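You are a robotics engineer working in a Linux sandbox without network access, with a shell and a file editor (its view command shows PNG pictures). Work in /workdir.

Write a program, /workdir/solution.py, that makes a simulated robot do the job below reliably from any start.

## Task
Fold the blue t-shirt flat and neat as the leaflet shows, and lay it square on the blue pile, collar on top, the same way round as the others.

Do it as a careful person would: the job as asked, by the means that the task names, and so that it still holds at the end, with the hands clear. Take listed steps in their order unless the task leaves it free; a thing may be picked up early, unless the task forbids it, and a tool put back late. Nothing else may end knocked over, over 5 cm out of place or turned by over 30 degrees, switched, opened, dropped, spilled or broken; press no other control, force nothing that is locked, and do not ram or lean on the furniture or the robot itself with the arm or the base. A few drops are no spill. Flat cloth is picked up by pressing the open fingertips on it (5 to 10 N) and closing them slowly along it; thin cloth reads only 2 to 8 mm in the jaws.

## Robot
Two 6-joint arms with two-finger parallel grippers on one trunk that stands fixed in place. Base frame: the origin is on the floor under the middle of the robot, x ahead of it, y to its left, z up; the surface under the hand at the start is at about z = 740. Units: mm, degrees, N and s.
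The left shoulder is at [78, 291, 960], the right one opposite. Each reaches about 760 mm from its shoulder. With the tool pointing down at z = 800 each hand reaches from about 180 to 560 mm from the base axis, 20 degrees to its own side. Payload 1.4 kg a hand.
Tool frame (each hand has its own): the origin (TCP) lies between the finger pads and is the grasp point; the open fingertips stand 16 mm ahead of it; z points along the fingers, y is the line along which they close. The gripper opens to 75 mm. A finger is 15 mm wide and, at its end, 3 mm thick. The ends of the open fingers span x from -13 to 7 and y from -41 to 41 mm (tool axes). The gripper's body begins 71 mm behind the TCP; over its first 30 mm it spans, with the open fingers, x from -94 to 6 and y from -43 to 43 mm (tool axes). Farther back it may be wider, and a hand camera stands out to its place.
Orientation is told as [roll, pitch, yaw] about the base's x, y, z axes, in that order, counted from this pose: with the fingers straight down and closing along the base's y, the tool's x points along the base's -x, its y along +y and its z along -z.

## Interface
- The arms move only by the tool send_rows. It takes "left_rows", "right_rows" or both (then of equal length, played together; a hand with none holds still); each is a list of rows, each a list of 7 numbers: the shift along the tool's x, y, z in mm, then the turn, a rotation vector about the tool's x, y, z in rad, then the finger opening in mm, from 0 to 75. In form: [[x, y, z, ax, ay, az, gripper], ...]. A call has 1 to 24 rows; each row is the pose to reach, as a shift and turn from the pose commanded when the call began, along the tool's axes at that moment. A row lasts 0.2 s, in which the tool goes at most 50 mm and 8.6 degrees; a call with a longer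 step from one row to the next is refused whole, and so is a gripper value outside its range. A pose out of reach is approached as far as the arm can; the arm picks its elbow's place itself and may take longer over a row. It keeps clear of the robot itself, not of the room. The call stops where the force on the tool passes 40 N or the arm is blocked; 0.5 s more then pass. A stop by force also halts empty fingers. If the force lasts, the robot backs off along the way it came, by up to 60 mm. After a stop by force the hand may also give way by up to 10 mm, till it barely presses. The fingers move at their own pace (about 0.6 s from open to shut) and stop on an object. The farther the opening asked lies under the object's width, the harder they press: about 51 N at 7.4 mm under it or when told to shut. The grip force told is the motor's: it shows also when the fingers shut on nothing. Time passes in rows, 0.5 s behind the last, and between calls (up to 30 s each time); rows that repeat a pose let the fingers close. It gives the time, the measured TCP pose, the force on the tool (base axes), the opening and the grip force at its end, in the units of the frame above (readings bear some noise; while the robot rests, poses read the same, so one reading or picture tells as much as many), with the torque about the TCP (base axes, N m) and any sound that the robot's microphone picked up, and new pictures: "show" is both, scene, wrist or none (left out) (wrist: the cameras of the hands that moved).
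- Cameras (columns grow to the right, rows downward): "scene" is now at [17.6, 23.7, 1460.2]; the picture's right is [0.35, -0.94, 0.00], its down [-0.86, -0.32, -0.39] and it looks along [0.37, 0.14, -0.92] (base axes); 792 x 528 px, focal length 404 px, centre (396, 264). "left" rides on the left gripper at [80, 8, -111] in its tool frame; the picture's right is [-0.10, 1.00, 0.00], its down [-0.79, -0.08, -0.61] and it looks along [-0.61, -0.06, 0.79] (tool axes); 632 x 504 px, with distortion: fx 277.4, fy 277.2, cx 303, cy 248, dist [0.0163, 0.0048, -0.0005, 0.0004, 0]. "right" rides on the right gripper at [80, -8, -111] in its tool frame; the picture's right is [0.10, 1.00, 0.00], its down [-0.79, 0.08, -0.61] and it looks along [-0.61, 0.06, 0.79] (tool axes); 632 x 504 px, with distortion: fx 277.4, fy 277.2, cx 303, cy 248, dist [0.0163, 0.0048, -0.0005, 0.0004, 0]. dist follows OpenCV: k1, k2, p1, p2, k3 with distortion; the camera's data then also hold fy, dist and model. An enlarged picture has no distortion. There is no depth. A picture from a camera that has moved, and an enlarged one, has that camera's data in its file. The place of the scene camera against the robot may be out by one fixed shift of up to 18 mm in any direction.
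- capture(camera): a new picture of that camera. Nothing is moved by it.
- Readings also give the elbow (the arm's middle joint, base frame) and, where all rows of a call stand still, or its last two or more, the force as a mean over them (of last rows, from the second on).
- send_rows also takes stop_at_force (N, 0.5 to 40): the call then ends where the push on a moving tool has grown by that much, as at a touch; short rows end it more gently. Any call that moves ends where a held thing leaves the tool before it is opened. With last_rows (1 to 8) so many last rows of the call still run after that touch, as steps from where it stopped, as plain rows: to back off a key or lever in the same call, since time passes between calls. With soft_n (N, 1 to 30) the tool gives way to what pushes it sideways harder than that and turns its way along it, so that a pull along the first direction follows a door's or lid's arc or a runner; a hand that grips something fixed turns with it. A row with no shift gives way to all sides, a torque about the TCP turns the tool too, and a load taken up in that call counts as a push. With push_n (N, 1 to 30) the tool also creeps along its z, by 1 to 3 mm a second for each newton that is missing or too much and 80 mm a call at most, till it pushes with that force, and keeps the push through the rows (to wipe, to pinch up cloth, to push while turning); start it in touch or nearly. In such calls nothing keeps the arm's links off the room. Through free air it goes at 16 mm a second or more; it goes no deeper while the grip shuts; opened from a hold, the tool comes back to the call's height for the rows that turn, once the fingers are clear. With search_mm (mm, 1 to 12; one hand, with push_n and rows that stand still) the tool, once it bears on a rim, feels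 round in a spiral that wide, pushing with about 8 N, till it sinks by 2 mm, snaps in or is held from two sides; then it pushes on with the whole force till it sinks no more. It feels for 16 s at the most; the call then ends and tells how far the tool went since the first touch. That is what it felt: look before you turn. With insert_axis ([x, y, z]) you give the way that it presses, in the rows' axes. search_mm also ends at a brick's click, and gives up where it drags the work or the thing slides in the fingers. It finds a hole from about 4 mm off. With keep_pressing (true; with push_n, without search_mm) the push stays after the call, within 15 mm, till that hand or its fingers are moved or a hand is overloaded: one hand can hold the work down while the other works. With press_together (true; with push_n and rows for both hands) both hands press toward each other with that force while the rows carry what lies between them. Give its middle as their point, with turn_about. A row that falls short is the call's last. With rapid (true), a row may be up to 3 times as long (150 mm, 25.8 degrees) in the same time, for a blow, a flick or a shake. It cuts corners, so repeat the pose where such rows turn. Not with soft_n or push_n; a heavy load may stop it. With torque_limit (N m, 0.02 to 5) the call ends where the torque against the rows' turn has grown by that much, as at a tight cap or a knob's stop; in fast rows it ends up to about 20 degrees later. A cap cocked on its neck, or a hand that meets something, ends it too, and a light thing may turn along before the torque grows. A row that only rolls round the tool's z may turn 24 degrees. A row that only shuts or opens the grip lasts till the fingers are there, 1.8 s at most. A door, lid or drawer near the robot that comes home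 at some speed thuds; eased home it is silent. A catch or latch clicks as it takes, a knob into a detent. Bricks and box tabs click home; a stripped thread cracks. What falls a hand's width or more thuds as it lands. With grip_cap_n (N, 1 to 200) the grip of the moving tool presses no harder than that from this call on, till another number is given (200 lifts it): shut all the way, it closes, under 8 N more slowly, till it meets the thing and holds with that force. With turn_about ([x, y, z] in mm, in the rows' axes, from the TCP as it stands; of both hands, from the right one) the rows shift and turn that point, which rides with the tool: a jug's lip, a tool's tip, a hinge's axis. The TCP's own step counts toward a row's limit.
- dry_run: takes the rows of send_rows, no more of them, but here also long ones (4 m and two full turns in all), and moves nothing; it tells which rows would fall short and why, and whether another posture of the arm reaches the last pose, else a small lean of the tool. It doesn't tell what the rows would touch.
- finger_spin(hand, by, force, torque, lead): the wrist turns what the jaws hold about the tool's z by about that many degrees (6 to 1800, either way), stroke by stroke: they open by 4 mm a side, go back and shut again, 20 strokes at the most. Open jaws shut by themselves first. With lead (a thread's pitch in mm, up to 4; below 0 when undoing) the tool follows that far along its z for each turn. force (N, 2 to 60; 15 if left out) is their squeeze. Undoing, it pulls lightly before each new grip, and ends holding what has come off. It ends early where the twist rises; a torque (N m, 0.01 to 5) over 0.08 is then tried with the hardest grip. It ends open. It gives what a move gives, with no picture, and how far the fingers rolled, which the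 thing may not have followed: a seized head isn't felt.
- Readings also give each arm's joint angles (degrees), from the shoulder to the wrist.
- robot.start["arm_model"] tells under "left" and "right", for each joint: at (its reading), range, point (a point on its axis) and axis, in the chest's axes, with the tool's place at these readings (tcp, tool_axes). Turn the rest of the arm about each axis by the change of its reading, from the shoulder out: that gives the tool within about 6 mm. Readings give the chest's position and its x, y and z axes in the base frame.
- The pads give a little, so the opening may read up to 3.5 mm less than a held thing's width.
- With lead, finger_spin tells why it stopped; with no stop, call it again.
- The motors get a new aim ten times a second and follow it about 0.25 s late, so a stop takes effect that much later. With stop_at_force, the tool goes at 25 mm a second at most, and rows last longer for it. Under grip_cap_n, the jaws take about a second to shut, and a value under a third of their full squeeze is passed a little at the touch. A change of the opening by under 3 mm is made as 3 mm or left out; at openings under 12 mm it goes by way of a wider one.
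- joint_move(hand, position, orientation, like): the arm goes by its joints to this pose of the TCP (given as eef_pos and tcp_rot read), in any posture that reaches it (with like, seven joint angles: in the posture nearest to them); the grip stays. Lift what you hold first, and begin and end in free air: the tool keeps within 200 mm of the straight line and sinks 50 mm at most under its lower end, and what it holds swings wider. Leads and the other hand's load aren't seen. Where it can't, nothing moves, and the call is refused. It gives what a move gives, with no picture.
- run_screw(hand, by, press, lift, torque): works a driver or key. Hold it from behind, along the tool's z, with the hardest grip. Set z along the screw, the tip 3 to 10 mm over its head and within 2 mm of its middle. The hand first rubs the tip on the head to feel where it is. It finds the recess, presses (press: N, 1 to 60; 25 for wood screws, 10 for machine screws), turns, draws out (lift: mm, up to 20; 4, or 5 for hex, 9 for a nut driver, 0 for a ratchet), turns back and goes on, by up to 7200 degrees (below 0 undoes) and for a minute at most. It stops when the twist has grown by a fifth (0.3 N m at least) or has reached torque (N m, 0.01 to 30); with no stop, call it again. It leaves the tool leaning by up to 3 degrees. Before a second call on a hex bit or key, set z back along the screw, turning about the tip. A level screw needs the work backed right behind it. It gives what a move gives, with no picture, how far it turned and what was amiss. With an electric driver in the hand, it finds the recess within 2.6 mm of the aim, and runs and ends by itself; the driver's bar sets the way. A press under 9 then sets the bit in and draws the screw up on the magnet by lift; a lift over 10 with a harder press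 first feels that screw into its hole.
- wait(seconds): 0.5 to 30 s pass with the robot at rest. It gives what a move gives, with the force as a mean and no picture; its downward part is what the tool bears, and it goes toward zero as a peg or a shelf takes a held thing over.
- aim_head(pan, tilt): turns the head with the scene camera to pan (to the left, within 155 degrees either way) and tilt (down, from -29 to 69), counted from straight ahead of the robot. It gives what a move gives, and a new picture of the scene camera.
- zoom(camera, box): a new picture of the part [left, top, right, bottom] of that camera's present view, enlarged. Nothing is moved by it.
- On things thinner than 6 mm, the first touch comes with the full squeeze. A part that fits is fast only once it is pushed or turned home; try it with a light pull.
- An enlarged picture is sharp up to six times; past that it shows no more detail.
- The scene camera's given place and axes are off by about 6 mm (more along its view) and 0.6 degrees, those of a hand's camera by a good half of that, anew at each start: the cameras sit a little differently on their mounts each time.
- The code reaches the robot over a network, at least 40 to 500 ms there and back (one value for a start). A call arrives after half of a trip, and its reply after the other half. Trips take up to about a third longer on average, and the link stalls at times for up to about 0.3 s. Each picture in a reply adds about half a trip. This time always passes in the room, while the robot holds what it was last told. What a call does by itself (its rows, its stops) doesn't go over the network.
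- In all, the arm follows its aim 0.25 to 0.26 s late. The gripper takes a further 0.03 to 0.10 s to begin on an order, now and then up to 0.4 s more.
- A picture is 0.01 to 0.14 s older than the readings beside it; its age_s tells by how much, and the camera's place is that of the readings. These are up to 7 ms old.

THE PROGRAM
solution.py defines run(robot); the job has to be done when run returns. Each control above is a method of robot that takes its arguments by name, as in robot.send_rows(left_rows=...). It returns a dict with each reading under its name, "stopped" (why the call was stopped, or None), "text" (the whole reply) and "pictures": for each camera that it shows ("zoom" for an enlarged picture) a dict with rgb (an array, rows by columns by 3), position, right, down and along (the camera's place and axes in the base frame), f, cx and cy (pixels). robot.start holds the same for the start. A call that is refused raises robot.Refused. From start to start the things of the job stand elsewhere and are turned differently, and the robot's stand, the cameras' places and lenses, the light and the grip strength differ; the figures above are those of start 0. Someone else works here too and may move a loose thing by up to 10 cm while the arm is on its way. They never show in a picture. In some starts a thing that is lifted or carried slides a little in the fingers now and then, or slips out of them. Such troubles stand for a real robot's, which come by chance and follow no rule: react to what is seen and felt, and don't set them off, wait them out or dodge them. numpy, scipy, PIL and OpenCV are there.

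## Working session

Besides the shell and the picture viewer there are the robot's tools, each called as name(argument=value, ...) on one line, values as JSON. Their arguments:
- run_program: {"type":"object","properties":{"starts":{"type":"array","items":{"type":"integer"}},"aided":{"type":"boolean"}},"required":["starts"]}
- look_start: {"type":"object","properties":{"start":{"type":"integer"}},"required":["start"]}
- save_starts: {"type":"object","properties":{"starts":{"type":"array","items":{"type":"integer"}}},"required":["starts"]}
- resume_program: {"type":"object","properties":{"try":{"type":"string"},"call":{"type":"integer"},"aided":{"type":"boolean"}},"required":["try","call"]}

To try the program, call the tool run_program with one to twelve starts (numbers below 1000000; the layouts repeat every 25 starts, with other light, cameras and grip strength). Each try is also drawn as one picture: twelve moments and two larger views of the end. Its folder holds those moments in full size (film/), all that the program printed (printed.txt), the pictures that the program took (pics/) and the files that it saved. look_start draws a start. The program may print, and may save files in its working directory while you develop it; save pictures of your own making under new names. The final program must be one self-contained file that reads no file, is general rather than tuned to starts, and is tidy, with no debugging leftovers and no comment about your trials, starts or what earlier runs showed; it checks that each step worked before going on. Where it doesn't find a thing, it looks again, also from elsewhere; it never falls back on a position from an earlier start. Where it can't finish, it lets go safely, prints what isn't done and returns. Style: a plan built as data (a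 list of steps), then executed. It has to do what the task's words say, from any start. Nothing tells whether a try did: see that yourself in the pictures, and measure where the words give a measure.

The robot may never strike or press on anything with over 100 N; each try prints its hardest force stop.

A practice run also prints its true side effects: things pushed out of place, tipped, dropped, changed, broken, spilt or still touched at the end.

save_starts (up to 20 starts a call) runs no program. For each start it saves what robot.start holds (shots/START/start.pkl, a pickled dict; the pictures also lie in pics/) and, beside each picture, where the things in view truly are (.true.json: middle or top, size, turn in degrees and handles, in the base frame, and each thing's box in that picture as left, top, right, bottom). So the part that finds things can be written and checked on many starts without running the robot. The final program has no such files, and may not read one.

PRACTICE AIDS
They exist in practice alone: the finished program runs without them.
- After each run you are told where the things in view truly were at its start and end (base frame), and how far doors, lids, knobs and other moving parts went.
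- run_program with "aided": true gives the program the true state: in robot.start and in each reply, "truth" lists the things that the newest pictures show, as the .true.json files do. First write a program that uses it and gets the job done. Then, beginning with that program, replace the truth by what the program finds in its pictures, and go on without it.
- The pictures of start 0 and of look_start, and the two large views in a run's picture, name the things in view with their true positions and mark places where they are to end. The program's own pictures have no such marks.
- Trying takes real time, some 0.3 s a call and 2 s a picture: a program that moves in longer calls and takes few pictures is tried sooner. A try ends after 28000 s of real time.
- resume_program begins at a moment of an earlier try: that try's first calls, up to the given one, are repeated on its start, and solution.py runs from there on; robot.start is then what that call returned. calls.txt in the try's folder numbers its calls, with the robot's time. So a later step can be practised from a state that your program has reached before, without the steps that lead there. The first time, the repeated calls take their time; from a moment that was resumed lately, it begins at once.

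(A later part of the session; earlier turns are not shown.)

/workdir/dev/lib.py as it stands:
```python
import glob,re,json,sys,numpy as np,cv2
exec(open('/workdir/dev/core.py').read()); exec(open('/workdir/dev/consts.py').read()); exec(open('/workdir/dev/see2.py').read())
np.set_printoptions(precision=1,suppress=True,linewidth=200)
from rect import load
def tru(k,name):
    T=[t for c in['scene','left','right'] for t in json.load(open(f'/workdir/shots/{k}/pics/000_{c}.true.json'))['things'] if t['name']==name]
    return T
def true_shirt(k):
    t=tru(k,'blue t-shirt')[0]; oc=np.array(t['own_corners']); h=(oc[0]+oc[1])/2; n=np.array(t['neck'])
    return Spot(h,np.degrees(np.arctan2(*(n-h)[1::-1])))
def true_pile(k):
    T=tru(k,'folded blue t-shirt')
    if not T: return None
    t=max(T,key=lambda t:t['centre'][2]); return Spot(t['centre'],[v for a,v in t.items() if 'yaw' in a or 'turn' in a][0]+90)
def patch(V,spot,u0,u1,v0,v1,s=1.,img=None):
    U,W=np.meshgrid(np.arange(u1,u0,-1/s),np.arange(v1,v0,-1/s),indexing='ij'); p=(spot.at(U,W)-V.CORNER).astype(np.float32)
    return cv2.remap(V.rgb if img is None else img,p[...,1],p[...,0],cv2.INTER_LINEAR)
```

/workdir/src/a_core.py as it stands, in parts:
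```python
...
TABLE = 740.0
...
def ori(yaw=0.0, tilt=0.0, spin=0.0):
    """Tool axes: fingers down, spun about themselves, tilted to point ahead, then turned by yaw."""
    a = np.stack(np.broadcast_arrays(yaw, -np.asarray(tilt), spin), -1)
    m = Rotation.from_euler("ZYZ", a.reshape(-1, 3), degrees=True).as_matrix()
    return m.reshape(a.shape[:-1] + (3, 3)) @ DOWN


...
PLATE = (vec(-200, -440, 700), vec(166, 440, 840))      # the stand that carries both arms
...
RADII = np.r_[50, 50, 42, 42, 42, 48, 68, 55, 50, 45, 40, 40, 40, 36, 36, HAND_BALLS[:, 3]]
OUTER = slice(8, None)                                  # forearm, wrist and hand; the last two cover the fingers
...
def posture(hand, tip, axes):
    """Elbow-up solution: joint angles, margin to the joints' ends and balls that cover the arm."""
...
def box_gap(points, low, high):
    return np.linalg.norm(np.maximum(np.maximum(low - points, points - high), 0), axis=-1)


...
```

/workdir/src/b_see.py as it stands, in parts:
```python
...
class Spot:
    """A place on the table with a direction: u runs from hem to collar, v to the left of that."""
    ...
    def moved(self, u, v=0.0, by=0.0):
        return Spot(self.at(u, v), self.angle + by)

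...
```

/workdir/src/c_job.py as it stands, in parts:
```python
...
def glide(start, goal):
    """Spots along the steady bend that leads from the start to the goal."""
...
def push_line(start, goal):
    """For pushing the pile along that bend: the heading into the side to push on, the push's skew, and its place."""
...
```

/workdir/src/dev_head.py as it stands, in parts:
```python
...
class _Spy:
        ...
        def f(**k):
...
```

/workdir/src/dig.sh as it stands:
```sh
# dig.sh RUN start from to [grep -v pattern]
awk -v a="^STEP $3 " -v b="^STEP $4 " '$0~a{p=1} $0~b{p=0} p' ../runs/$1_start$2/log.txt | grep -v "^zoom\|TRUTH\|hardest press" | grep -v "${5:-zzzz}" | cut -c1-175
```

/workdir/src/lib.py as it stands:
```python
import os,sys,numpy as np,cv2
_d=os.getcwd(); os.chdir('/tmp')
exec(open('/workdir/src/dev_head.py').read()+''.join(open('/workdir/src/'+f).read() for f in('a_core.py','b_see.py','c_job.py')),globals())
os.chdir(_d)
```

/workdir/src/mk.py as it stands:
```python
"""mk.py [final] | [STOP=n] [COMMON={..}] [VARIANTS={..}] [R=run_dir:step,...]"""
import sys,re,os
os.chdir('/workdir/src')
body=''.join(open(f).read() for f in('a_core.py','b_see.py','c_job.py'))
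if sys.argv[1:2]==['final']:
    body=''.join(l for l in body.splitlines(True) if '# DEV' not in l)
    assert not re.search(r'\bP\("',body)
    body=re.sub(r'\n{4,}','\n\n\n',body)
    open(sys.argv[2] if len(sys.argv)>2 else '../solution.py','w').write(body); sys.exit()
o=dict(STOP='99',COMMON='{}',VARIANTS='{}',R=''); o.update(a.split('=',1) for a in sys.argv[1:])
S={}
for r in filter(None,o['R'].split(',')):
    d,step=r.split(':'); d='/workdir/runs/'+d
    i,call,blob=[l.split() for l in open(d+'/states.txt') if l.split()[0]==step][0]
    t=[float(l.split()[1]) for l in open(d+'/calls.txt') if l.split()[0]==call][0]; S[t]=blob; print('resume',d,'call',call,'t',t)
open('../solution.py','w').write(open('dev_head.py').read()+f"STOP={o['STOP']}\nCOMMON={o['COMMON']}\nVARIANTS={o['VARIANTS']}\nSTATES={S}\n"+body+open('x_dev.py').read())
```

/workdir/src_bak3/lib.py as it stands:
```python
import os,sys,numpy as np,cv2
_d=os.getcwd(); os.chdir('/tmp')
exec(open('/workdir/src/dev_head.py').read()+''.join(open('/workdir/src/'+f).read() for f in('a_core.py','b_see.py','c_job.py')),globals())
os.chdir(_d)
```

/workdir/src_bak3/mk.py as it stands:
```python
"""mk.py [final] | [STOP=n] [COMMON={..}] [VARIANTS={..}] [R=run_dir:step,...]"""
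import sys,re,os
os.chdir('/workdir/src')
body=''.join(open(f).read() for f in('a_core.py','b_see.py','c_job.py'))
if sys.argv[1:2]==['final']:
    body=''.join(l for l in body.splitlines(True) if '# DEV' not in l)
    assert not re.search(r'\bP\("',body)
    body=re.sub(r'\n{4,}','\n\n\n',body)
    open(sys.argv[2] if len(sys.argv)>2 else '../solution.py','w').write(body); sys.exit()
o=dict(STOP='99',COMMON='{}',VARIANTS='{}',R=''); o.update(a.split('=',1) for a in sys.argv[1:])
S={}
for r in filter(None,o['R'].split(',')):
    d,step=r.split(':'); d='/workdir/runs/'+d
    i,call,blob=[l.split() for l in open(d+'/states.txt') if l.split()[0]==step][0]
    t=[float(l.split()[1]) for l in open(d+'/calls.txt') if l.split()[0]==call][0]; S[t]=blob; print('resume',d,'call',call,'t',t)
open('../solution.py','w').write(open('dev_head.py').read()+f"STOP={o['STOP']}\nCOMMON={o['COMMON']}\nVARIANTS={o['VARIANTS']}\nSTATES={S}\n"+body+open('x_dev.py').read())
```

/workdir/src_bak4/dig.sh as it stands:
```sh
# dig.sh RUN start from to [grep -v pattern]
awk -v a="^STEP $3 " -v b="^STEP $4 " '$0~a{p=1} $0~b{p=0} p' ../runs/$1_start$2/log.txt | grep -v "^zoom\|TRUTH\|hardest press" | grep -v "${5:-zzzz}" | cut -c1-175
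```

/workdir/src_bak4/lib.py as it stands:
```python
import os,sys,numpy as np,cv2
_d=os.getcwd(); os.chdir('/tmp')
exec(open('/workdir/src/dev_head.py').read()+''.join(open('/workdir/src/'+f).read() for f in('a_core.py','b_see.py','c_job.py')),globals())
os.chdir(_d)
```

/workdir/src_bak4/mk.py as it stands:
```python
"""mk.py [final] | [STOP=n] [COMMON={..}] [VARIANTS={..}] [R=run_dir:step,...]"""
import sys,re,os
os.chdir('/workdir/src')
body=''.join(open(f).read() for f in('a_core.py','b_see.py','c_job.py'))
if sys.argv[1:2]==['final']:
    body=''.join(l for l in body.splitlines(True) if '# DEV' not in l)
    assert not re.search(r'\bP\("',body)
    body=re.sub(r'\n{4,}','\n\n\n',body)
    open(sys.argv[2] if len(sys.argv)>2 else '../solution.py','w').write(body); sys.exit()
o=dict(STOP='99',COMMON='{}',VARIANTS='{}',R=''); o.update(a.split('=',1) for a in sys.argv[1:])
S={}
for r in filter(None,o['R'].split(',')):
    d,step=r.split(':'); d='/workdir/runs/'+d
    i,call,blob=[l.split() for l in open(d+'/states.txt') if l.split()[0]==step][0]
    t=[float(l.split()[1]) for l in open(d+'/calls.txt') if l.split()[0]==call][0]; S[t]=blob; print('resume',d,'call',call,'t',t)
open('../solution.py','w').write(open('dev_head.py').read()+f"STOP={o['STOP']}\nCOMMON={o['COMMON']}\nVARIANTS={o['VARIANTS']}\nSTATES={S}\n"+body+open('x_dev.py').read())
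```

```bash
cd /workdir/src && for d in ../runs/041_*; do echo "== ${d##*start} $(grep -h '^shirt' $d/log.txt | tail -1)"; grep -h "^half\|^creases\|^strip" $d/log.txt | sed '3,4d' | cut -c1-150 | head -4; done
```

```text
== 127 shirt Spot((176.9,8.8),2.2) 0.5
half Spot((167.4,6.9),0.1) 0.57 [ 96.5  98.5  97.5  98.5  98.5  97.5  99.5 100.5 100.5]
creases {'sleeve': 96.5, 'hem': 94.2}
half Spot((171.5,-17.0),5.5) 0.69 [118.5 115.5 113.5 110.5 107.5 106.5 103.5 102.5 102.5]
strip Spot((170.5,-0.7),3.9) length 426.15 off 1.01 0.92 [205. 204. 205. 204. 201. 200. 197. 197. 194. 192. 192. 192. 192. 190. 190.]
== 128 shirt Spot((195.3,-12.5),0.9) 0.66
half Spot((189.5,7.4),0.9) 0.59 [ 75.5  71.5  69.5  67.5  63.5  64.5  76.5  86.5 102.5]
creases {'sleeve': 108.5, 'hem': 105.5}
half Spot((197.3,-16.2),-0.3) 0.39 [80.5 73.5 68.5 69.5 67.5 65.5 63.5 62.5 61.5]
strip Spot((175.8,-20.5),4.2) length 417.95 off -7.03 0.9 [169. 164. 158. 158. 157. 157. 156. 154. 154. 158. 166. 171. 177. 185. 192.]
== 129 shirt Spot((213.9,-143.6),-0.9) 0.84
half Spot((208.4,-3.5),-0.9) 0.86 [ 99.5 100.5 101.5 101.5 102.5 102.5 103.5 103.5 104.5]
creases {'sleeve': 94.7, 'hem': 93.0}
half Spot((208.3,10.3),-3.0) 0.75 [115.5 113.5 108.5 105.5 105.5 103.5 102.5 102.5 103.5]
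strip Spot((208.2,-2.0),-2.1) length 423.41 off -13.33 0.83 [204. 205. 203. 200. 197. 196. 196. 195. 195. 192. 192. 191. 191. 190. 191.]
== 132 shirt Spot((177.5,55.2),1.2) 0.49
half Spot((167.5,10.5),0.2) 0.56 [105.5 104.5 105.5 106.5 108.5 105.5 106.5 109.5 110.5]
creases {'sleeve': 93.0, 'hem': 90.0}
half Spot((163.1,-5.1),2.0) 0.66 [103.5 103.5 102.5 101.5 100.5  96.5  92.5  85.5  97.5]
strip Spot((162.9,3.3),1.1) length 416.67 off 8.97 0.87 [193. 194. 192. 191. 189. 190. 190. 189. 187. 182. 179. 177. 175. 181. 192.]
== 133 shirt Spot((295.9,50.5),-0.2) 0.85
half Spot((293.9,-18.1),0.6) 0.83 [109.5 109.5 107.5 106.5 105.5 104.5 102.5 103.5 102.5]
creases {'sleeve': 95.3, 'hem': 89.5}
half Spot((294.0,-32.3),2.4) 0.81 [107.5 105.5 104.5 102.5 101.5 101.5 100.5  98.5  98.5]
strip Spot((293.1,-22.3),1.5) length 427.69 off 5.8 0.86 [198. 196. 194. 193. 192. 192. 191. 191. 190. 188. 188. 189. 190. 189. 187.]
== 137 shirt Spot((293.6,102.2),-0.4) 0.87
half Spot((291.0,-16.8),0.8) 0.83 [111.5 108.5 106.5 106.5 104.5 104.5 103.5 105.5 106.5]
creases {'sleeve': 94.1, 'hem': 89.5}
half Spot((292.2,-34.6),2.3) 0.74 [103.5 103.5 102.5 101.5 102.5 102.5 102.5 101.5 101.5]
strip Spot((291.4,-27.1),2.1) length 426.21 off 8.42 0.88 [195. 194. 191. 191. 192. 190. 190. 190. 190. 189. 189. 190. 191. 192. 192.]
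== 140 shirt Spot((221.5,-55.7),-0.7) 0.87
half Spot((221.7,-1.9),3.0) 0.85 [100.5  97.5  93.5  90.5  89.5  88.5  87.5  86.5  85.5]
creases {'sleeve': 104.9, 'hem': 95.4}
half Spot((218.9,13.5),-1.2) 0.78 [105.5 103.5 101.5 102.5 101.5  99.5  98.5 101.5 101.5]
strip Spot((221.2,5.5),-0.9) length 423.42 off 4.05 0.89 [195. 193. 192. 189. 190. 190. 190. 190. 189. 187. 188. 190. 190. 189. 189.]
== 142 shirt Spot((265.5,66.2),-2.0) 0.85
half Spot((256.8,-27.4),-0.1) 0.79 [ 94.5  95.5  96.5  96.5  95.5  96.5  97.5 100.5 103.5]
creases {'sleeve': 97.1, 'hem': 96.0}
half Spot((246.7,-18.6),-1.3) 0.74 [87.5 87.5 87.5 84.5 84.5 83.5 83.5 81.5 81.5]
strip Spot((246.1,-19.6),-1.6) length 422.9 off 20.09 0.86 [177. 179. 178. 178. 176. 175. 174. 173. 173. 171. 171. 171. 170. 165. 175.]
== 144 shirt Spot((173.9,-50.8),-0.8) 0.66
half Spot((159.2,1.7),0.1) 0.54 [97.5 94.5 91.5 89.5 88.5 85.5 82.5 81.5 84.5]
creases {'sleeve': 106.7, 'hem': 96.9}
half Spot((173.2,2.3),0.6) 0.65 [ 94.5  98.5  98.5  94.5  99.5  99.5 100.5 102.5 106.5]
strip Spot((173.9,0.4),-0.3) length 422.21 off 11.81 0.83 [184. 186. 188. 187. 185. 183. 187. 188. 188. 187. 186. 186. 191. 194. 196.]
== 145 shirt Spot((183.3,-56.5),-0.2) 0.59
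half Spot((171.1,3.9),-1.4) 0.6 [100.5 100.5  98.5  95.5  93.5  94.5  89.5  89.5 100.5]
creases {'sleeve': 101.9, 'hem': 93.9}
half Spot((176.4,13.6),-2.6) 0.58 [109.5 108.5 106.5 103.5  99.5  97.5  96.5  97.5  97.5]
strip Spot((175.9,3.0),-1.6) length 425.49 off 0.38 0.93 [198. 199. 198. 197. 195. 192. 190. 188. 187. 185. 182. 180. 179. 186. 192.]
== 148 shirt Spot((178.0,49.1),3.1) 0.49
half Spot((171.5,10.8),1.8) 0.57 [108.5 109.5 109.5 109.5 109.5 108.5 108.5 109.5 110.5]
creases {'sleeve': 93.0, 'hem': 89.5}
half Spot((163.6,-2.1),3.5) 0.66 [92.5 90.5 89.5 88.5 88.5 86.5 82.5 81.5 77.5]
strip Spot((165.0,2.3),2.1) length 420.18 off 19.87 0.82 [179. 179. 178. 178. 178. 178. 178. 177. 175. 173. 170. 171. 171. 171. 163.]
== 149 shirt Spot((220.5,127.1),-2.5) 0.84
half Spot((208.7,-15.8),-1.0) 0.77 [ 82.5  82.5  85.5  87.5  88.5  91.5  94.5  98.5 103.5]
creases {'sleeve': 99.5, 'hem': 103.2}
half Spot((203.2,-5.3),-2.4) 0.74 [ 92.5  94.5  93.5  93.5  93.5  94.5  96.5  99.5 102.5]
strip Spot((201.7,-5.0),-1.5) length 422.71 off 8.07 0.91 [181. 181. 182. 183. 182. 183. 183. 182. 184. 182. 183. 186. 189. 191. 194.]
```

View /workdir/pics/m.png

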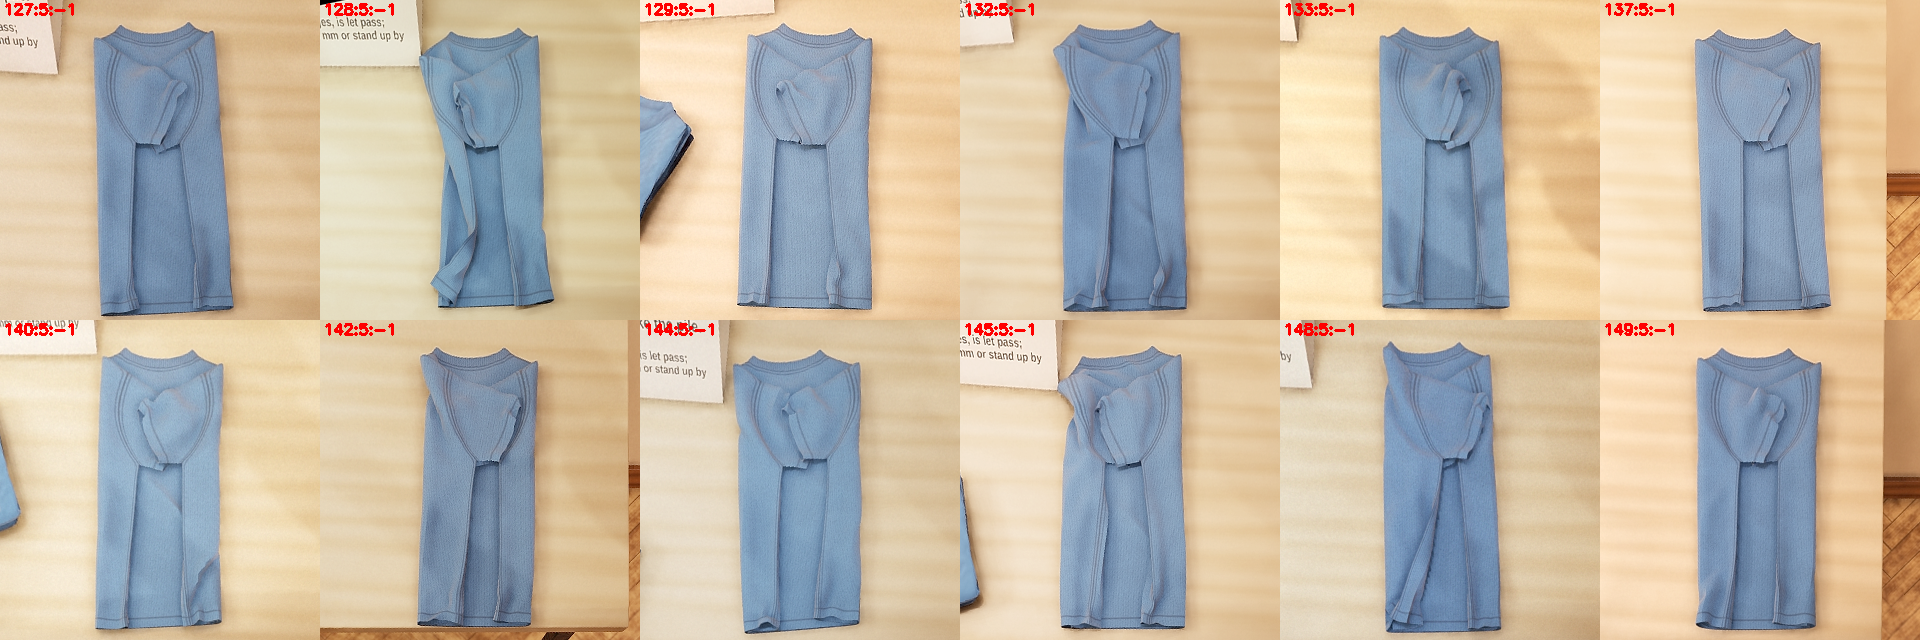

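```bash
cd /workdir/src && bash dig.sh 041 128 2 3 | cut -c1-150 | awk 'NR<12 || !/t=/ || NR>18'; python3 row.py 041 2:-1,3:-1,4:-1 280 0.55 6 128,132,142,145,148,144
```

```text
STEP 2 fold the first side and sleeve in call 6 t 10.1 layout 3 {'TF': 6.5} error [ 5.9 -1.7  7.1]
grip left [521.7 218.7 740. ] off 0.0 yaw 0.91 tilt 20.0 gap None room 42
grip right [213.2 120.8 740. ] off -5.0 yaw -4.09 tilt -10.0 gap 46 room 3
grip left [521.7 218.7 740. ] off 0.0 yaw 0.91 tilt 5.0 gap 49 room 13
  t=14.2 l aim [521.4 233.7 794. ] err [-0.   0.5  0.2] ori [ 1.  5. -3.] F [-2.9, 0.1, 0.2] gap 74.8
  t=14.2 r aim [214.4 137.7 794. ] err [-0.   0.1  0.8] ori [ -4. -10.  -3.] F [-0.6, -2.3, -0.3] gap 74.3
  t=15.2 l aim [521.4 233.7 762.6] err [ 0.6 -0.1  1.6] ori [ 1.  5. -3.] F [0.0, -0.4, 0.6] gap 74.8
  t=15.2 r aim [214.4 137.7 764.2] err [-0.3  0.9  1.7] ori [ -4. -10.  -3.] F [1.0, 0.7, -0.1] gap 74.3
sighted left [-2. 18.  0.] 0.48 h 3
sighted right [ 14. -16.   0.] 0.34 h 3
  t=17.0 l aim [519.4 251.7 750.2] err [0.4 0.4 1.2] ori [ 1.  5. -3.] F [-1.2, 0.8, 0.2] gap 30.4
  t=20.4 l aim [519.4 251.7 737.9] err [-0.6 -0.1  2.6] ori [ 1.  5. -3.] F [-2.2, 0.8, 4.5] gap 30.4
  t=20.4 r aim [244.4 121.7 741.2] err [-0.9  0.5  5.7] ori [ -5. -10.  -3.] F [0.0, -0.9, 7.6] gap 34.0
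  t=21.3 l aim [519.4 251.7 736.3] err [-0.4  0.7  4.1] ori [ 1.  5. -3.] F [0.7, 0.0, 6.7] gap 30.4
sighted left [-1. 18.  0.] 0.46 h 0.09
sighted right [ 13. -16.   0.] 0.34 h 4.74
  t=23.8 l aim [519.7 236.7 735.5] err [-1.1  4.2  4.6] ori [ 1.  5. -2.] F [2.0, 1.8, 9.3] gap 2.3
  t=23.8 r aim [243.2 104.8 740.3] err [0.6 9.2 5. ] ori [ -5. -11.  -1.] F [-0.5, 0.5, 7.1] gap 2.3
course left [0. 0. 0.] room 54
course right [0. 0. 0.] room 4
course left [0. 0. 0.] room 4
  t=25.9 l aim [518.4 253.3 794.7] err [-0.8  1.  -1.9] ori [ 2.  5. -3.] F [-0.4, -0.2, 0.0] gap 2.3
  t=25.9 r aim [243.6 126.8 756. ] err [-0.3  0.8  1. ] ori [ -5. -10.  -3.] F [-0.4, -3.5, -0.6] gap 2.3
course left [  0. -15.   0.] room 24
course right [ 30. -15. -30.] room 3
course left [  0. -15.   0.] room 3
  t=31.6 l aim [521.8  40.5 818.9] err [-1.   1.3  0.2] ori [ 1. 16. -3.] F [-1.9, 1.5, 0.1] gap 2.3
  t=31.6 r aim [244.6  66.4 782. ] err [-0.8 -1.3 -0.6] ori [-24.  -4.  21.] F [0.0, 0.9, -0.8] gap 2.1
  t=33.9 l aim [522.4   3.9 754.7] err [-0.2  0.5  0.7] ori [ 1. 20. -3.] F [0.2, -0.1, 0.1] gap 2.3
  t=33.9 r aim [244.8  56.  761. ] err [-0.8 -0.9  0.2] ori [-31.  -5.  30.] F [-0.3, -1.4, -0.2] gap 2.1
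  t=35.8 l aim [522.8 -21.1 755.4] err [-0.5  0.3  0.8] ori [ 1. 20. -3.] F [-0.5, -0.2, -0.9] gap 24.4
  t=35.8 r aim [245.1  36.  767. ] err [ 0.6 -0.7 -1. ] ori [-31.  -5.  30.] F [0.2, 0.7, -0.5] gap 24.2
course left [0. 0. 0.] room 6
course right [0. 0. 0.] room 13
course left [0. 0. 0.] room 6
  t=37.2 l aim [522.8 -21.1 810.4] err [ 0.3  0.9 -1.7] ori [ 1. 20. -3.] F [-0.9, 1.6, 0.4] gap 24.4
  t=37.2 r aim [245.1  36.  822. ] err [ 0.  -0.3 -0.8] ori [-31.  -5.  30.] F [0.4, 0.5, -0.9] gap 24.2
  t=41.9 l aim [130. 520. 965.] err [-0.8  0.7 -0.8] ori [60. -0.  0.] F [0.4, 1.6, -0.3] gap 24.4
  t=41.9 r aim [ 130. -520.  965.] err [ 0.7 -0.6 -0.3] ori [-60.   0.   0.] F [-0.7, 0.8, -0.6] gap 24.2
half Spot((189.5,7.4),0.9) 0.59 [ 75.5  71.5  69.5  67.5  63.5  64.5  76.5  86.5 102.5]
creases {'sleeve': 108.5, 'hem': 105.5}
```

View /workdir/pics/m.png

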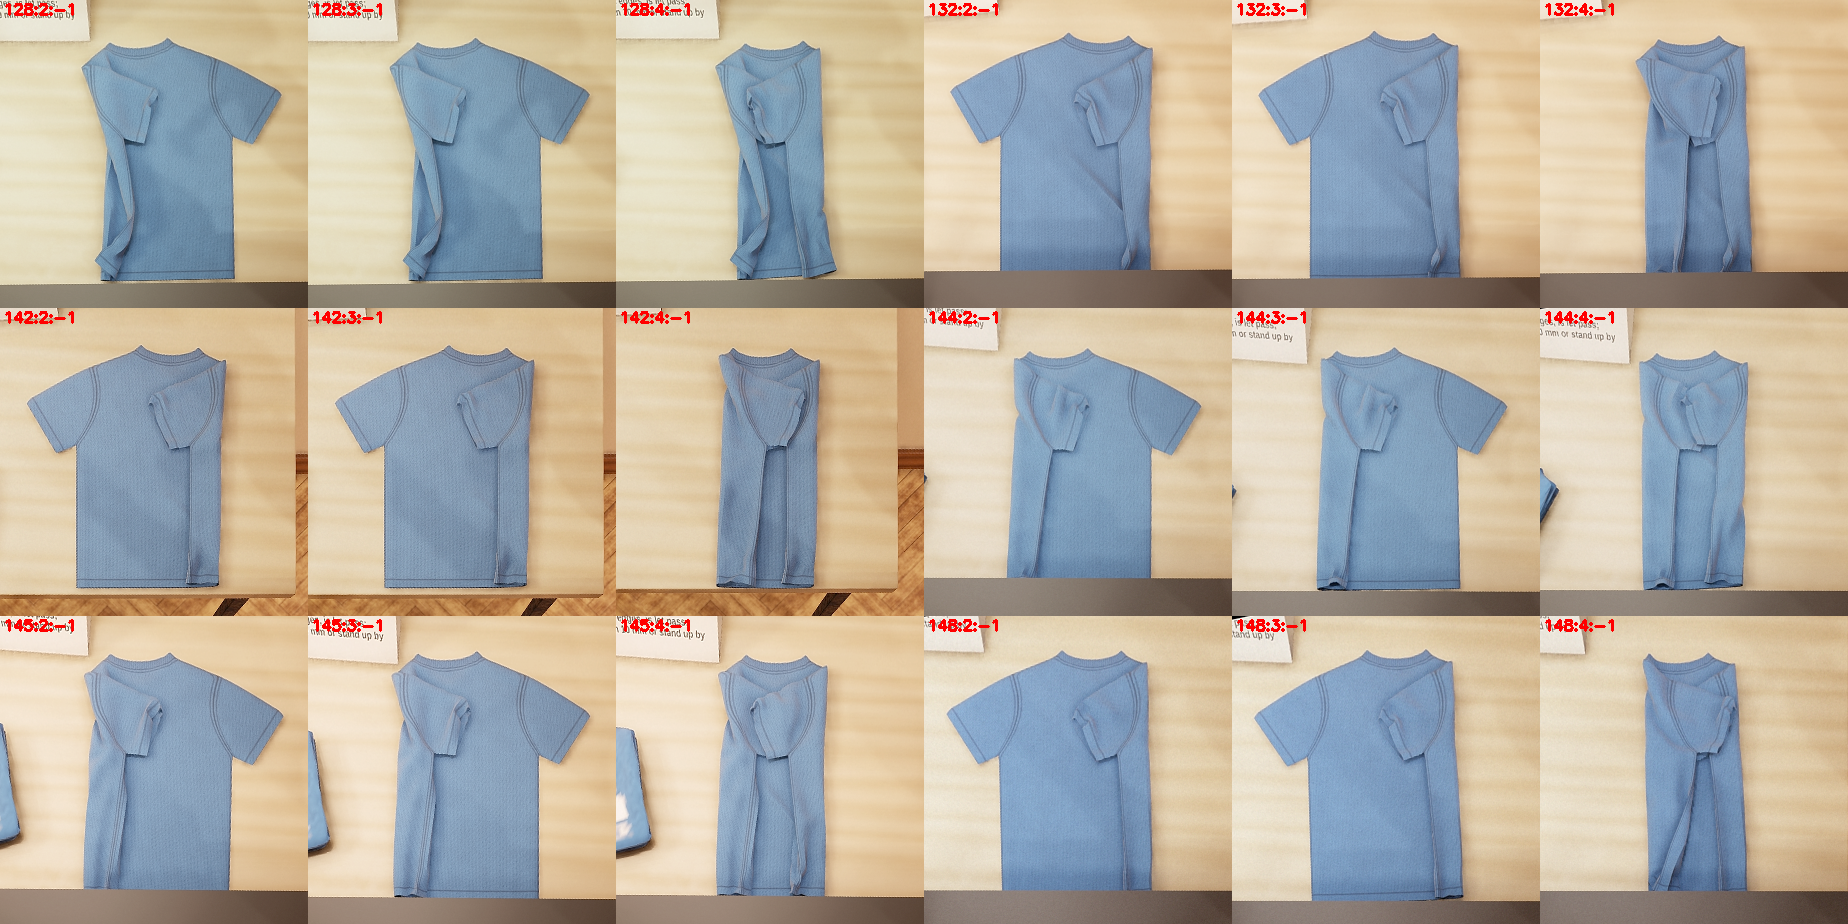

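```bash
cd /workdir/src && bash dig.sh 041 140 7 8 "t=.*F \[.*zzz" | grep -v "  t=" ; bash dig.sh 041 140 7 8 | grep -B3 "^course" | grep "t=" | cut -c1-130; echo; bash dig.sh 041 144 11 12 | cut -c1-160 | head -40; grep -h "^slide" ../runs/041_*/log.txt | awk 'NR%1==0' | sed 's/Spot//g' | cut -c1-140 | grep "side 90"
```

```text
STEP 7 turn the packet round call 54 t 104.4
twirl right -191.74 first 150.0 room 15.0
course right [0. 0. 0.] room 87
signs [42.5  1.5  1.   5.7]
packet Spot((361.0,-100.6),210.3) length 219.0 [183. 183. 184. 184. 185. 185. 186. 187. 187. 187. 188.]
AGAIN turn the packet round
twirl right -36.35 first 30.0 room 15.0
course right [0. 0. 0.] room 74
signs [40.1  1.3  0.8  7.2]
packet Spot((357.2,-89.4),201.7) length 222.0 [189. 188. 189. 189. 189. 190. 191. 190. 189. 190. 190.]
AGAIN turn the packet round
twirl right -24.92 first 20.0 room 15.0
course right [0. 0. 0.] room 74
signs [38.6  1.1  0.8  6.8]
packet Spot((356.5,-86.7),199.8) length 220.0 [188. 188. 190. 188. 189. 190. 190. 190. 189. 191. 189.]
AGAIN turn the packet round
FAILED turn the packet round it did not come out right
  t=116.3 r aim [444.5   0.5 745.9] err [-0.8  1.   5.3] ori [150.  -0.  -0.] F [-2.7, -1.4, 8.6] gap 74.8
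  t=121.7 r aim [357.3 -69.2 745.9] err [-3.8  8.   3.9] ori [-26.  -2.   2.] F [0.1, 2.3, 6.0] gap 75.1
  t=122.7 r aim [350.  -75.  745.9] err [-2.4 11.   4.4] ori [-41.  -2.   1.] F [-1.0, 1.2, 6.8] gap 75.1
  t=135.6 r aim [ 361.  -100.6  744.4] err [-1.6  0.4  3.4] ori [30. -0.  0.] F [1.0, -0.4, 5.8] gap 74.8
  t=136.5 r aim [ 361.  -100.6  743.2] err [-1.5  0.6  3.8] ori [30. -0.  0.] F [0.8, 0.2, 9.1] gap 74.8
  t=138.1 r aim [350.  -75.  743.2] err [-14.2  -9.8   6.6] ori [-5. -3. -2.] F [-0.4, -3.7, 11.1] gap 74.8
  t=150.8 r aim [357.2 -89.4 744.3] err [-1.3  0.8  3.3] ori [20.  0.  0.] F [1.5, -0.1, 6.0] gap 74.8
  t=151.7 r aim [357.2 -89.4 743.1] err [-1.4  0.8  3.5] ori [20. -0.  0.] F [-0.5, -0.8, 9.1] gap 74.8
  t=153.1 r aim [350.  -75.  743.1] err [-10.2  -7.8   5.6] ori [-4. -2. -2.] F [1.5, -2.8, 11.2] gap 74.8

STEP 11 slide the pile back to its place call 133 t 235.9
slide Spot((308.5,179.7),9.1) Spot((323.0,362.9),-22.5) side 90 skew 2.2 offset 39.6 lean 0 spin 180 roll 10 room 5
  t=241.4 l aim [292.9  26.3 851. ] err [0.1 1.8 0.5] ori [-81.   0. -10.] F [-1.3, 0.2, 0.4] gap 74.6
pile Spot((308.4,181.0),9.2) 0.68
  t=243.5 l aim [292.9  26.3 754.5] err [-0.7  1.3  0.4] ori [-81.  -0. -10.] F [0.1, -0.7, 0.4] gap 74.6
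  t=244.4 l aim [292.9  26.3 752.1] err [-0.6  1.1  0.7] ori [-81.  -0. -10.] F [-0.9, 0.5, 0.3] gap 74.6
  t=245.3 l aim [292.9  26.3 749.7] err [-0.4  0.9  0.9] ori [-81.  -0. -10.] F [-0.2, 0.3, 0.1] gap 74.6
  t=246.2 l aim [292.9  26.3 747.3] err [-0.1  0.8  1.4] ori [-81.  -0. -10.] F [-0.8, 0.3, 0.1] gap 74.6
  t=247.1 l aim [292.9  26.3 744.9] err [-0.4  0.7  2.3] ori [-81.  -0. -10.] F [-1.5, 0.0, 1.3] gap 74.5
  t=248.0 l aim [292.9  26.3 743.7] err [0.1 0.9 3. ] ori [-81.  -0. -10.] F [-1.2, 0.7, 5.5] gap 74.5
  t=252.2 l aim [247.7 284.8 750.7] err [-0.9 -3.2 -0.5] ori [-112.    1.  -10.] F [0.4, -1.3, -0.1] gap 74.6
  t=253.1 l aim [244.  277.  750.8] err [0. 0. 0.] ori [-113.    0.  -10.] F [1.4, -0.2, -0.3] gap 74.6
> left hand out of reach, approached as far as the arm can: row 1 (row 1: the arm would meet the robot's body; short by 17.0 mm and 0.0 degrees)
  t=258.7 l aim [130. 520. 965.] err [ 0.5 -0.7  1.1] ori [60.  1.  0.] F [-1.3, -0.6, -1.2] gap 74.6
pile Spot((345.0,426.5),-33.4) 0.53
pile Spot((347.3,424.5),-34.1) 0.53
pile Spot((343.5,428.5),-36.6) 0.53
FAILED slide the pile back to its place the pile is not in sight
  t=265.6 l aim [130. 520. 965.] err [ 0.1 -0.6  1. ] ori [60.  1.  0.] F [-0.3, 0.6, 0.0] gap 30.4
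  t=265.6 r aim [ 130. -520.  965.] err [-0.5  0.4 -0.3] ori [-60.  -0.   0.] F [-0.5, -0.6, 0.7] gap 29.8
slide ((313.9,175.9),6.0) ((345.6,458.4),-19.7) side 90 skew 0.46 offset 21.99 lean 10 spin 180 roll 0 room 15
slide ((347.7,179.9),13.7) ((364.5,424.0),-22.9) side 90 skew 0.66 offset 36.58 lean 10 spin 180 roll 0 room 22
slide ((419.1,169.5),-8.3) ((460.7,284.5),-27.3) side 90 skew -2.08 offset 42.61 lean 10 spin 180 roll 0 room 39
slide ((352.8,182.2),3.0) ((343.4,458.2),0.5) side 90 skew 0.21 offset 1.94 lean 10 spin 180 roll 0 room 29
slide ((563.1,138.9),-6.1) ((529.9,469.5),24.4) side 90 skew -3.37 offset -17.48 lean 0 spin 180 roll -25 room -8
slide ((497.2,180.5),-16.0) ((463.1,489.4),29.3) side 90 skew -0.34 offset -36.07 lean 0 spin 180 roll -5 room 14
slide ((383.1,182.3),1.6) ((394.0,411.9),-6.0) side 90 skew -0.52 offset 9.18 lean 10 spin 180 roll 0 room 22
slide ((308.5,179.7),9.1) ((323.0,362.9),-22.5) side 90 skew 2.2 offset 39.6 lean 0 spin 180 roll 10 room 5
slide ((384.6,180.7),2.3) ((364.6,319.2),12.3) side 90 skew 0.87 offset -19.4 lean 0 spin 180 roll 0 room 44
slide ((375.4,188.2),1.8) ((339.6,485.5),9.6) side 90 skew 1.15 offset -8.44 lean 10 spin 180 roll 0 room 21
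slide ((431.8,182.7),-6.4) ((403.5,492.1),18.3) side 90 skew -0.73 offset -18.77 lean 0 spin 180 roll 0 room 34
```

```bash
cd /workdir/src && cat > /tmp/t7.py <<'E'
import sys; sys.path.insert(0,'/workdir/src')
from lib import *
def parts(hand,tip,axes):
    q, margin, balls = posture(hand, tip, axes)
    outer, radii = balls[..., OUTER, :], RADII[OUTER]
    return np.abs(q).max(0).round(), round(3*(margin.min()-3)), round(((box_gap(outer, *PLATE) - radii).min(-1) - 12).min()), round(((outer[..., 2] - radii)[..., :-2].min(-1) - TABLE - 12).min())
for a,b in [(((313.9,175.9),6.0),((345.6,458.4),-19.7)),(((352.8,182.2),3.0),((343.4,458.2),0.5)),(((384.6,180.7),2.3),((364.6,319.2),12.3)),(((497.2,180.5),-16.0),((463.1,489.4),29.3)),(((308.5,179.7),9.1),((323.0,362.9),-22.5))]:
    pile,goal=Spot(*a),Spot(*b); side,_,offset=push_line(pile,goal); offset=np.clip(offset,-57,57)
    faces = [s.moved(0, 0, side).moved(-95 - 6, offset) for s in glide(pile, goal)]
    faces = [faces[0].moved(-48)] * 2 + faces + [faces[-1].moved(-24)] * 2
    tips = np.array([f.point for f in faces]); tips[[0, -1], 2] += 66 + 45
    print(a,b)
    for spin in (180,0):
      for lean in (0,10,20,30,45):
        axes = ori(np.array([f.angle for f in faces]), lean, spin)
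        print('  spin',spin,'lean',lean,*parts('left',tips,axes))
E
python3 /tmp/t7.py
```

```text
((313.9, 175.9), 6.0) ((345.6, 458.4), -19.7)
  spin 180 lean 0 [ 52.  45. 150.  59.   0. 117.] -7 36 46
  spin 180 lean 10 [ 54.  53. 154.  72.  10. 110.] 15 30 41
  spin 180 lean 20 [ 56.  63. 155.  85.  20. 103.] 1 25 35
  spin 180 lean 30 [ 57.  76. 155. 101.  30.  95.] -47 22 16
  spin 180 lean 45 [ 59.  97. 151. 123.  45.  83.] -114 13 -15
  spin 0 lean 0 [ 43.  33. 146.  52.   0. 139.] -73 53 46
  spin 0 lean 10 [ 47.  38. 147.  64.  10. 143.] -85 42 48
  spin 0 lean 20 [ 50.  45. 151.  77.  20. 147.] -97 35 48
  spin 0 lean 30 [ 52.  53. 154.  90.  30. 152.] -110 31 26
  spin 0 lean 45 [ 55.  70. 157. 112.  45. 159.] -131 27 -14
((352.8, 182.2), 3.0) ((343.4, 458.2), 0.5)
  spin 180 lean 0 [ 46.  49. 132.  63.   0.  92.] 66 115 46
  spin 180 lean 10 [ 48.  58. 132.  75.  10.  86.] 29 115 41
  spin 180 lean 20 [ 51.  68. 130.  89.  20.  79.] -13 115 35
  spin 180 lean 30 [ 52.  85. 127. 112.  29.  73.] -81 115 16
  spin 180 lean 45 [ 54.  97. 120. 121.  41.  62.] -108 101 -15
  spin 0 lean 0 [ 37.  39. 131.  55.   0. 130.] -45 114 46
  spin 0 lean 10 [ 41.  43. 132.  66.  10. 134.] -57 114 48
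  spin 0 lean 20 [ 44.  49. 132.  79.  20. 139.] -71 114 48
  spin 0 lean 30 [ 47.  58. 132.  92.  30. 144.] -86 115 26
  spin 0 lean 45 [ 50.  76. 129. 120.  44. 152.] -111 115 -14
((384.6, 180.7), 2.3) ((364.6, 319.2), 12.3)
  spin 180 lean 0 [ 42.  57. 107.  70.   0.  59.] 44 181 46
  spin 180 lean 10 [44. 67. 99. 85.  8. 55.] 1 181 41
  spin 180 lean 20 [ 46.  83.  91. 105.  16.  50.] -59 174 35
  spin 180 lean 30 [ 48.  92.  81. 110.  22.  45.] -78 141 16
  spin 180 lean 45 [ 50.  97.  62. 119.  31.  36.] -149 119 -15
  spin 0 lean 0 [ 33.  46. 117.  60.   0. 125.] -30 166 46
  spin 0 lean 10 [ 36.  50. 113.  72.   9. 129.] -42 171 48
  spin 0 lean 20 [ 39.  57. 106.  85.  18. 133.] -55 176 48
  spin 0 lean 30 [ 42.  67.  99. 101.  25. 139.] -71 181 26
  spin 0 lean 45 [ 46.  90.  84. 125.  34. 148.] -119 154 -14
((497.2, 180.5), -16.0) ((463.1, 489.4), 29.3)
  spin 180 lean 0 [37. 74. 50. 93.  0. 74.] -27 221 46
  spin 180 lean 10 [40. 87. 40. 95.  9. 70.] -54 179 41
  spin 180 lean 20 [43. 89. 14. 99. 18. 67.] -83 167 35
  spin 180 lean 30 [ 45.  91.  14. 103.  27.  62.] -114 153 16
  spin 180 lean 45 [ 48.  96.  14. 110.  39.  54.] -165 130 -15
  spin 0 lean 0 [ 27.  65.  63.  79.   0. 103.] 17 258 46
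  spin 0 lean 10 [ 31.  68.  57.  90.  10. 107.] -14 247 48
  spin 0 lean 20 [ 35.  74.  50. 100.  19. 112.] -46 227 48
  spin 0 lean 30 [ 38.  86.  38. 105.  29. 117.] -60 188 26
  spin 0 lean 45 [ 42.  89.  14. 113.  41. 127.] -112 169 -14
((308.5, 179.7), 9.1) ((323.0, 362.9), -22.5)
  spin 180 lean 0 [ 53.  43. 157.  58.   0.  94.] 45 -11 46
  spin 180 lean 10 [ 55.  52. 157.  71.  10.  84.] 43 -18 41
  spin 180 lean 20 [ 56.  62. 155.  84.  19.  75.] 3 -23 35
  spin 180 lean 30 [ 58.  74. 151.  99.  28.  65.] -43 -27 16
  spin 180 lean 45 [ 59.  97. 142. 124.  38.  51.] -116 -39 -15
  spin 0 lean 0 [ 46.  31. 153.  51.   0. 145.] -89 9 46
  spin 0 lean 10 [ 49.  36. 156.  64.  10. 148.] -99 -7 48
  spin 0 lean 20 [ 51.  43. 157.  76.  20. 152.] -111 -15 48
  spin 0 lean 30 [ 53.  52. 157.  89.  30. 156.] -122 -20 26
  spin 0 lean 45 [ 56.  68. 153. 111.  44. 162.] -141 -24 -14
```

```bash
cd /workdir/src && cat x_dev.py; echo "_D['film']=P('film',COMMON.get('film'))" > x_dev.py; python3 mk.py 'COMMON={"TF":6.5,"film":5}' R=041_start149:11
```

```text
resume /workdir/runs/041_start149 call 119 t 221.3
```

resume_program(try="041_start149", call=119, aided=true)

```text
start 149: the program ran to its end; ended at 256 s after 23 calls; force stops 0; side effects: none; picture: runs/042_start149/film.png
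truly, at the start (base frame, mm): blue t-shirt middle [453.0, 112.0, 742.0], its own corners (two of the hem, then the upper outer ends) [[216.0, -46.0, 742.0], [227.0, 286.0, 742.0], [577.0, 360.0, 743.0], [559.0, -144.0, 743.0]], the middle of its top edge [656.0, 105.0, 742.0], 100% lying open; folded blue t-shirt middle [407.0, 493.0, 771.0], turned -71.0 degrees; folded blue t-shirt middle [416.0, 503.0, 750.0], turned -74.0 degrees
truly, at the end (base frame, mm): blue t-shirt middle [396.0, 494.0, 792.0], its own corners (two of the hem, then the upper outer ends) [[457.0, 589.0, 786.0], [516.0, 459.0, 786.0], [433.0, 534.0, 787.0], [444.0, 487.0, 791.0]], the middle of its top edge [502.0, 534.0, 783.0], 30% lying open; red pillar candle middle [287.0, 720.0, 771.0], turned 90.0 degrees; folded blue t-shirt middle [407.0, 483.0, 771.0], turned -69.0 degrees; folded blue t-shirt middle [417.0, 484.0, 750.0], turned -71.0 degrees; candle socket middle [287.0, 805.0, 748.0], turned 90.0 degrees; top frame middle [402.0, 760.0, 746.0], turned -90.0 degrees
The shirt is folded and lies on the pile.
```

```bash
cd /workdir/src && ls ../runs/042_start149/pics | tr '\n' ' '; python3 - <<'E'
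import glob,cv2,numpy as np
fs=sorted(glob.glob('/workdir/runs/042_start149/pics/*_left.png'))
fs=fs[-16:-4]
ims=[cv2.resize(cv2.imread(f),None,fx=.7,fy=.7) for f in fs]
for im,f in zip(ims,fs): cv2.putText(im,f[-12:],(5,15),0,.5,(0,0,255),2)
cv2.imwrite('/workdir/pics/m.png',np.vstack([np.hstack(ims[i:i+4]) for i in range(0,12,4)]))
E
bash dig.sh 042 149 11 12 | cut -c1-130
```

```text
149_zoom.json 149_zoom.png 150_left.json 150_left.png 151_left.json 151_left.png 152_left.json 152_left.png 153_left.json 153_left.png 154_left.json 154_left.png 155_zoom.json 155_zoom.png 156_left.json 156_left.png 158_left.json 158_left.png 159_left.json 159_left.png 160_left.json 160_left.png 161_left.json 161_left.png 162_left.json 162_left.png 163_left.json 163_left.png 164_left.json 164_left.png 165_left.json 165_left.png 166_left.json 166_left.png 168_left.json 168_left.png 169_left.json 169_left.png 170_left.json 170_left.png 171_left.json 171_left.png 172_left.json 172_left.png 173_left.json 173_left.png 174_zoom.json 174_zoom.png STEP 11 slide the pile back to its place call 119 t 221.3 layout 24 {'TF': 6.5, 'film': 5} error [12.6 -9.1 17.6]
slide Spot((431.8,182.7),-6.4) Spot((403.5,492.1),18.3) side 90 skew -0.73 offset -18.77 lean 0 spin 180 roll 0 room 34
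  t=223.2 l aim [257.4 512.7 956.1] err [ 0.5 -0.1  0.9] ori [23. -0.  0.] F [-1.6, -0.8, -0.8] gap 74.9
  t=225.1 l aim [383.9 427.6 935. ] err [ 1.2 -0.5  0.5] ori [-14.   0.   0.] F [0.8, 0.0, 1.2] gap 74.9
  t=227.0 l aim [460.9 269.2 902.6] err [-0.7 -0.3  0.2] ori [-52.   0.   0.] F [-2.4, 0.2, 0.3] gap 74.9
  t=228.8 l aim [447.7  72.3 860.4] err [0.3 0.7 0.1] ori [-89.   0.   0.] F [0.6, -1.1, 0.0] gap 74.9
  t=230.1 l aim [433.9  32.5 851. ] err [-0.  -0.4 -1.4] ori [-96.   0.   0.] F [2.0, -0.9, 0.0] gap 74.9
pile Spot((493.5,107.8),17.0) 0.25
  t=232.5 l aim [433.9  32.5 765.2] err [-0.5  0.   1.7] ori [-96.   0.   0.] F [0.2, 0.1, 1.1] gap 74.9
  t=233.6 l aim [433.9  32.5 748. ] err [ 0.2 -0.2  2. ] ori [-96.   0.   0.] F [-0.4, 0.3, 0.4] gap 74.9
  t=234.6 l aim [433.9  32.5 744.9] err [-0.3 -0.1  2.3] ori [-96.   0.   0.] F [-0.4, 0.1, 0.3] gap 74.9
  t=235.7 l aim [433.9  32.5 741.9] err [ 0.3 -0.2  1.6] ori [-96.   0.   0.] F [-1.7, 0.2, -0.1] gap 74.9
  t=236.7 l aim [433.9  32.5 738.8] err [ 0.1 -0.4  2.2] ori [-96.   0.   0.] F [-0.5, -0.3, 2.1] gap 74.9
  t=237.8 l aim [433.9  32.5 737.3] err [ 0.4 -0.1  3.5] ori [-96.  -0.   0.] F [-0.6, -1.1, 5.0] gap 74.9
  t=239.6 l aim [444.9 103.2 744.8] err [ 2.4 -3.4 -0.4] ori [-95.   0.   1.] F [0.9, -1.7, -0.2] gap 74.9
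  t=241.4 l aim [458.6 181.2 744.8] err [ 1.7 -5.5 -0.8] ori [-89.   1.  -0.] F [0.4, -1.4, -0.2] gap 74.9
  t=243.3 l aim [464.1 260.2 744.8] err [ 2.4 -4.1 -1.3] ori [-83.   1.   0.] F [2.1, -1.1, -0.6] gap 74.9
  t=245.2 l aim [461.3 339.3 744.8] err [ 3.4 -3.8 -0.7] ori [-76.   1.   0.] F [0.5, -0.6, -0.6] gap 74.9
  t=246.8 l aim [453.  402.1 744.8] err [ 3.3 -4.  -1.2] ori [-72.   1.   0.] F [0.8, -0.7, 1.2] gap 74.9
  t=248.6 l aim [460.6 379.3 851. ] err [ 0.2 -2.1 -0.6] ori [-72.   1.  -0.] F [0.3, 0.4, -0.1] gap 74.9
  t=250.5 l aim [374.5 475.8 891.5] err [ 1.7  0.6 -1.1] ori [-35.  -0.   0.] F [1.3, 0.6, 0.5] gap 74.9
  t=252.4 l aim [273.2 525.2 925.5] err [ 1.6  0.6 -0.4] ori [1. 0. 0.] F [0.5, 1.4, -0.1] gap 74.9
  t=254.2 l aim [177.8 531.9 952.5] err [ 0.8 -0.1 -0.4] ori [38.  0.  0.] F [-0.2, -0.6, 0.0] gap 74.9
  t=255.7 l aim [130. 520. 965.] err [ 1.3  0.7 -0.5] ori [60.  0.  0.] F [0.6, -0.3, -0.9] gap 74.9
pile Spot((400.5,493.5),21.5) 0.84
home [-2.4  2.2] 3.14
```

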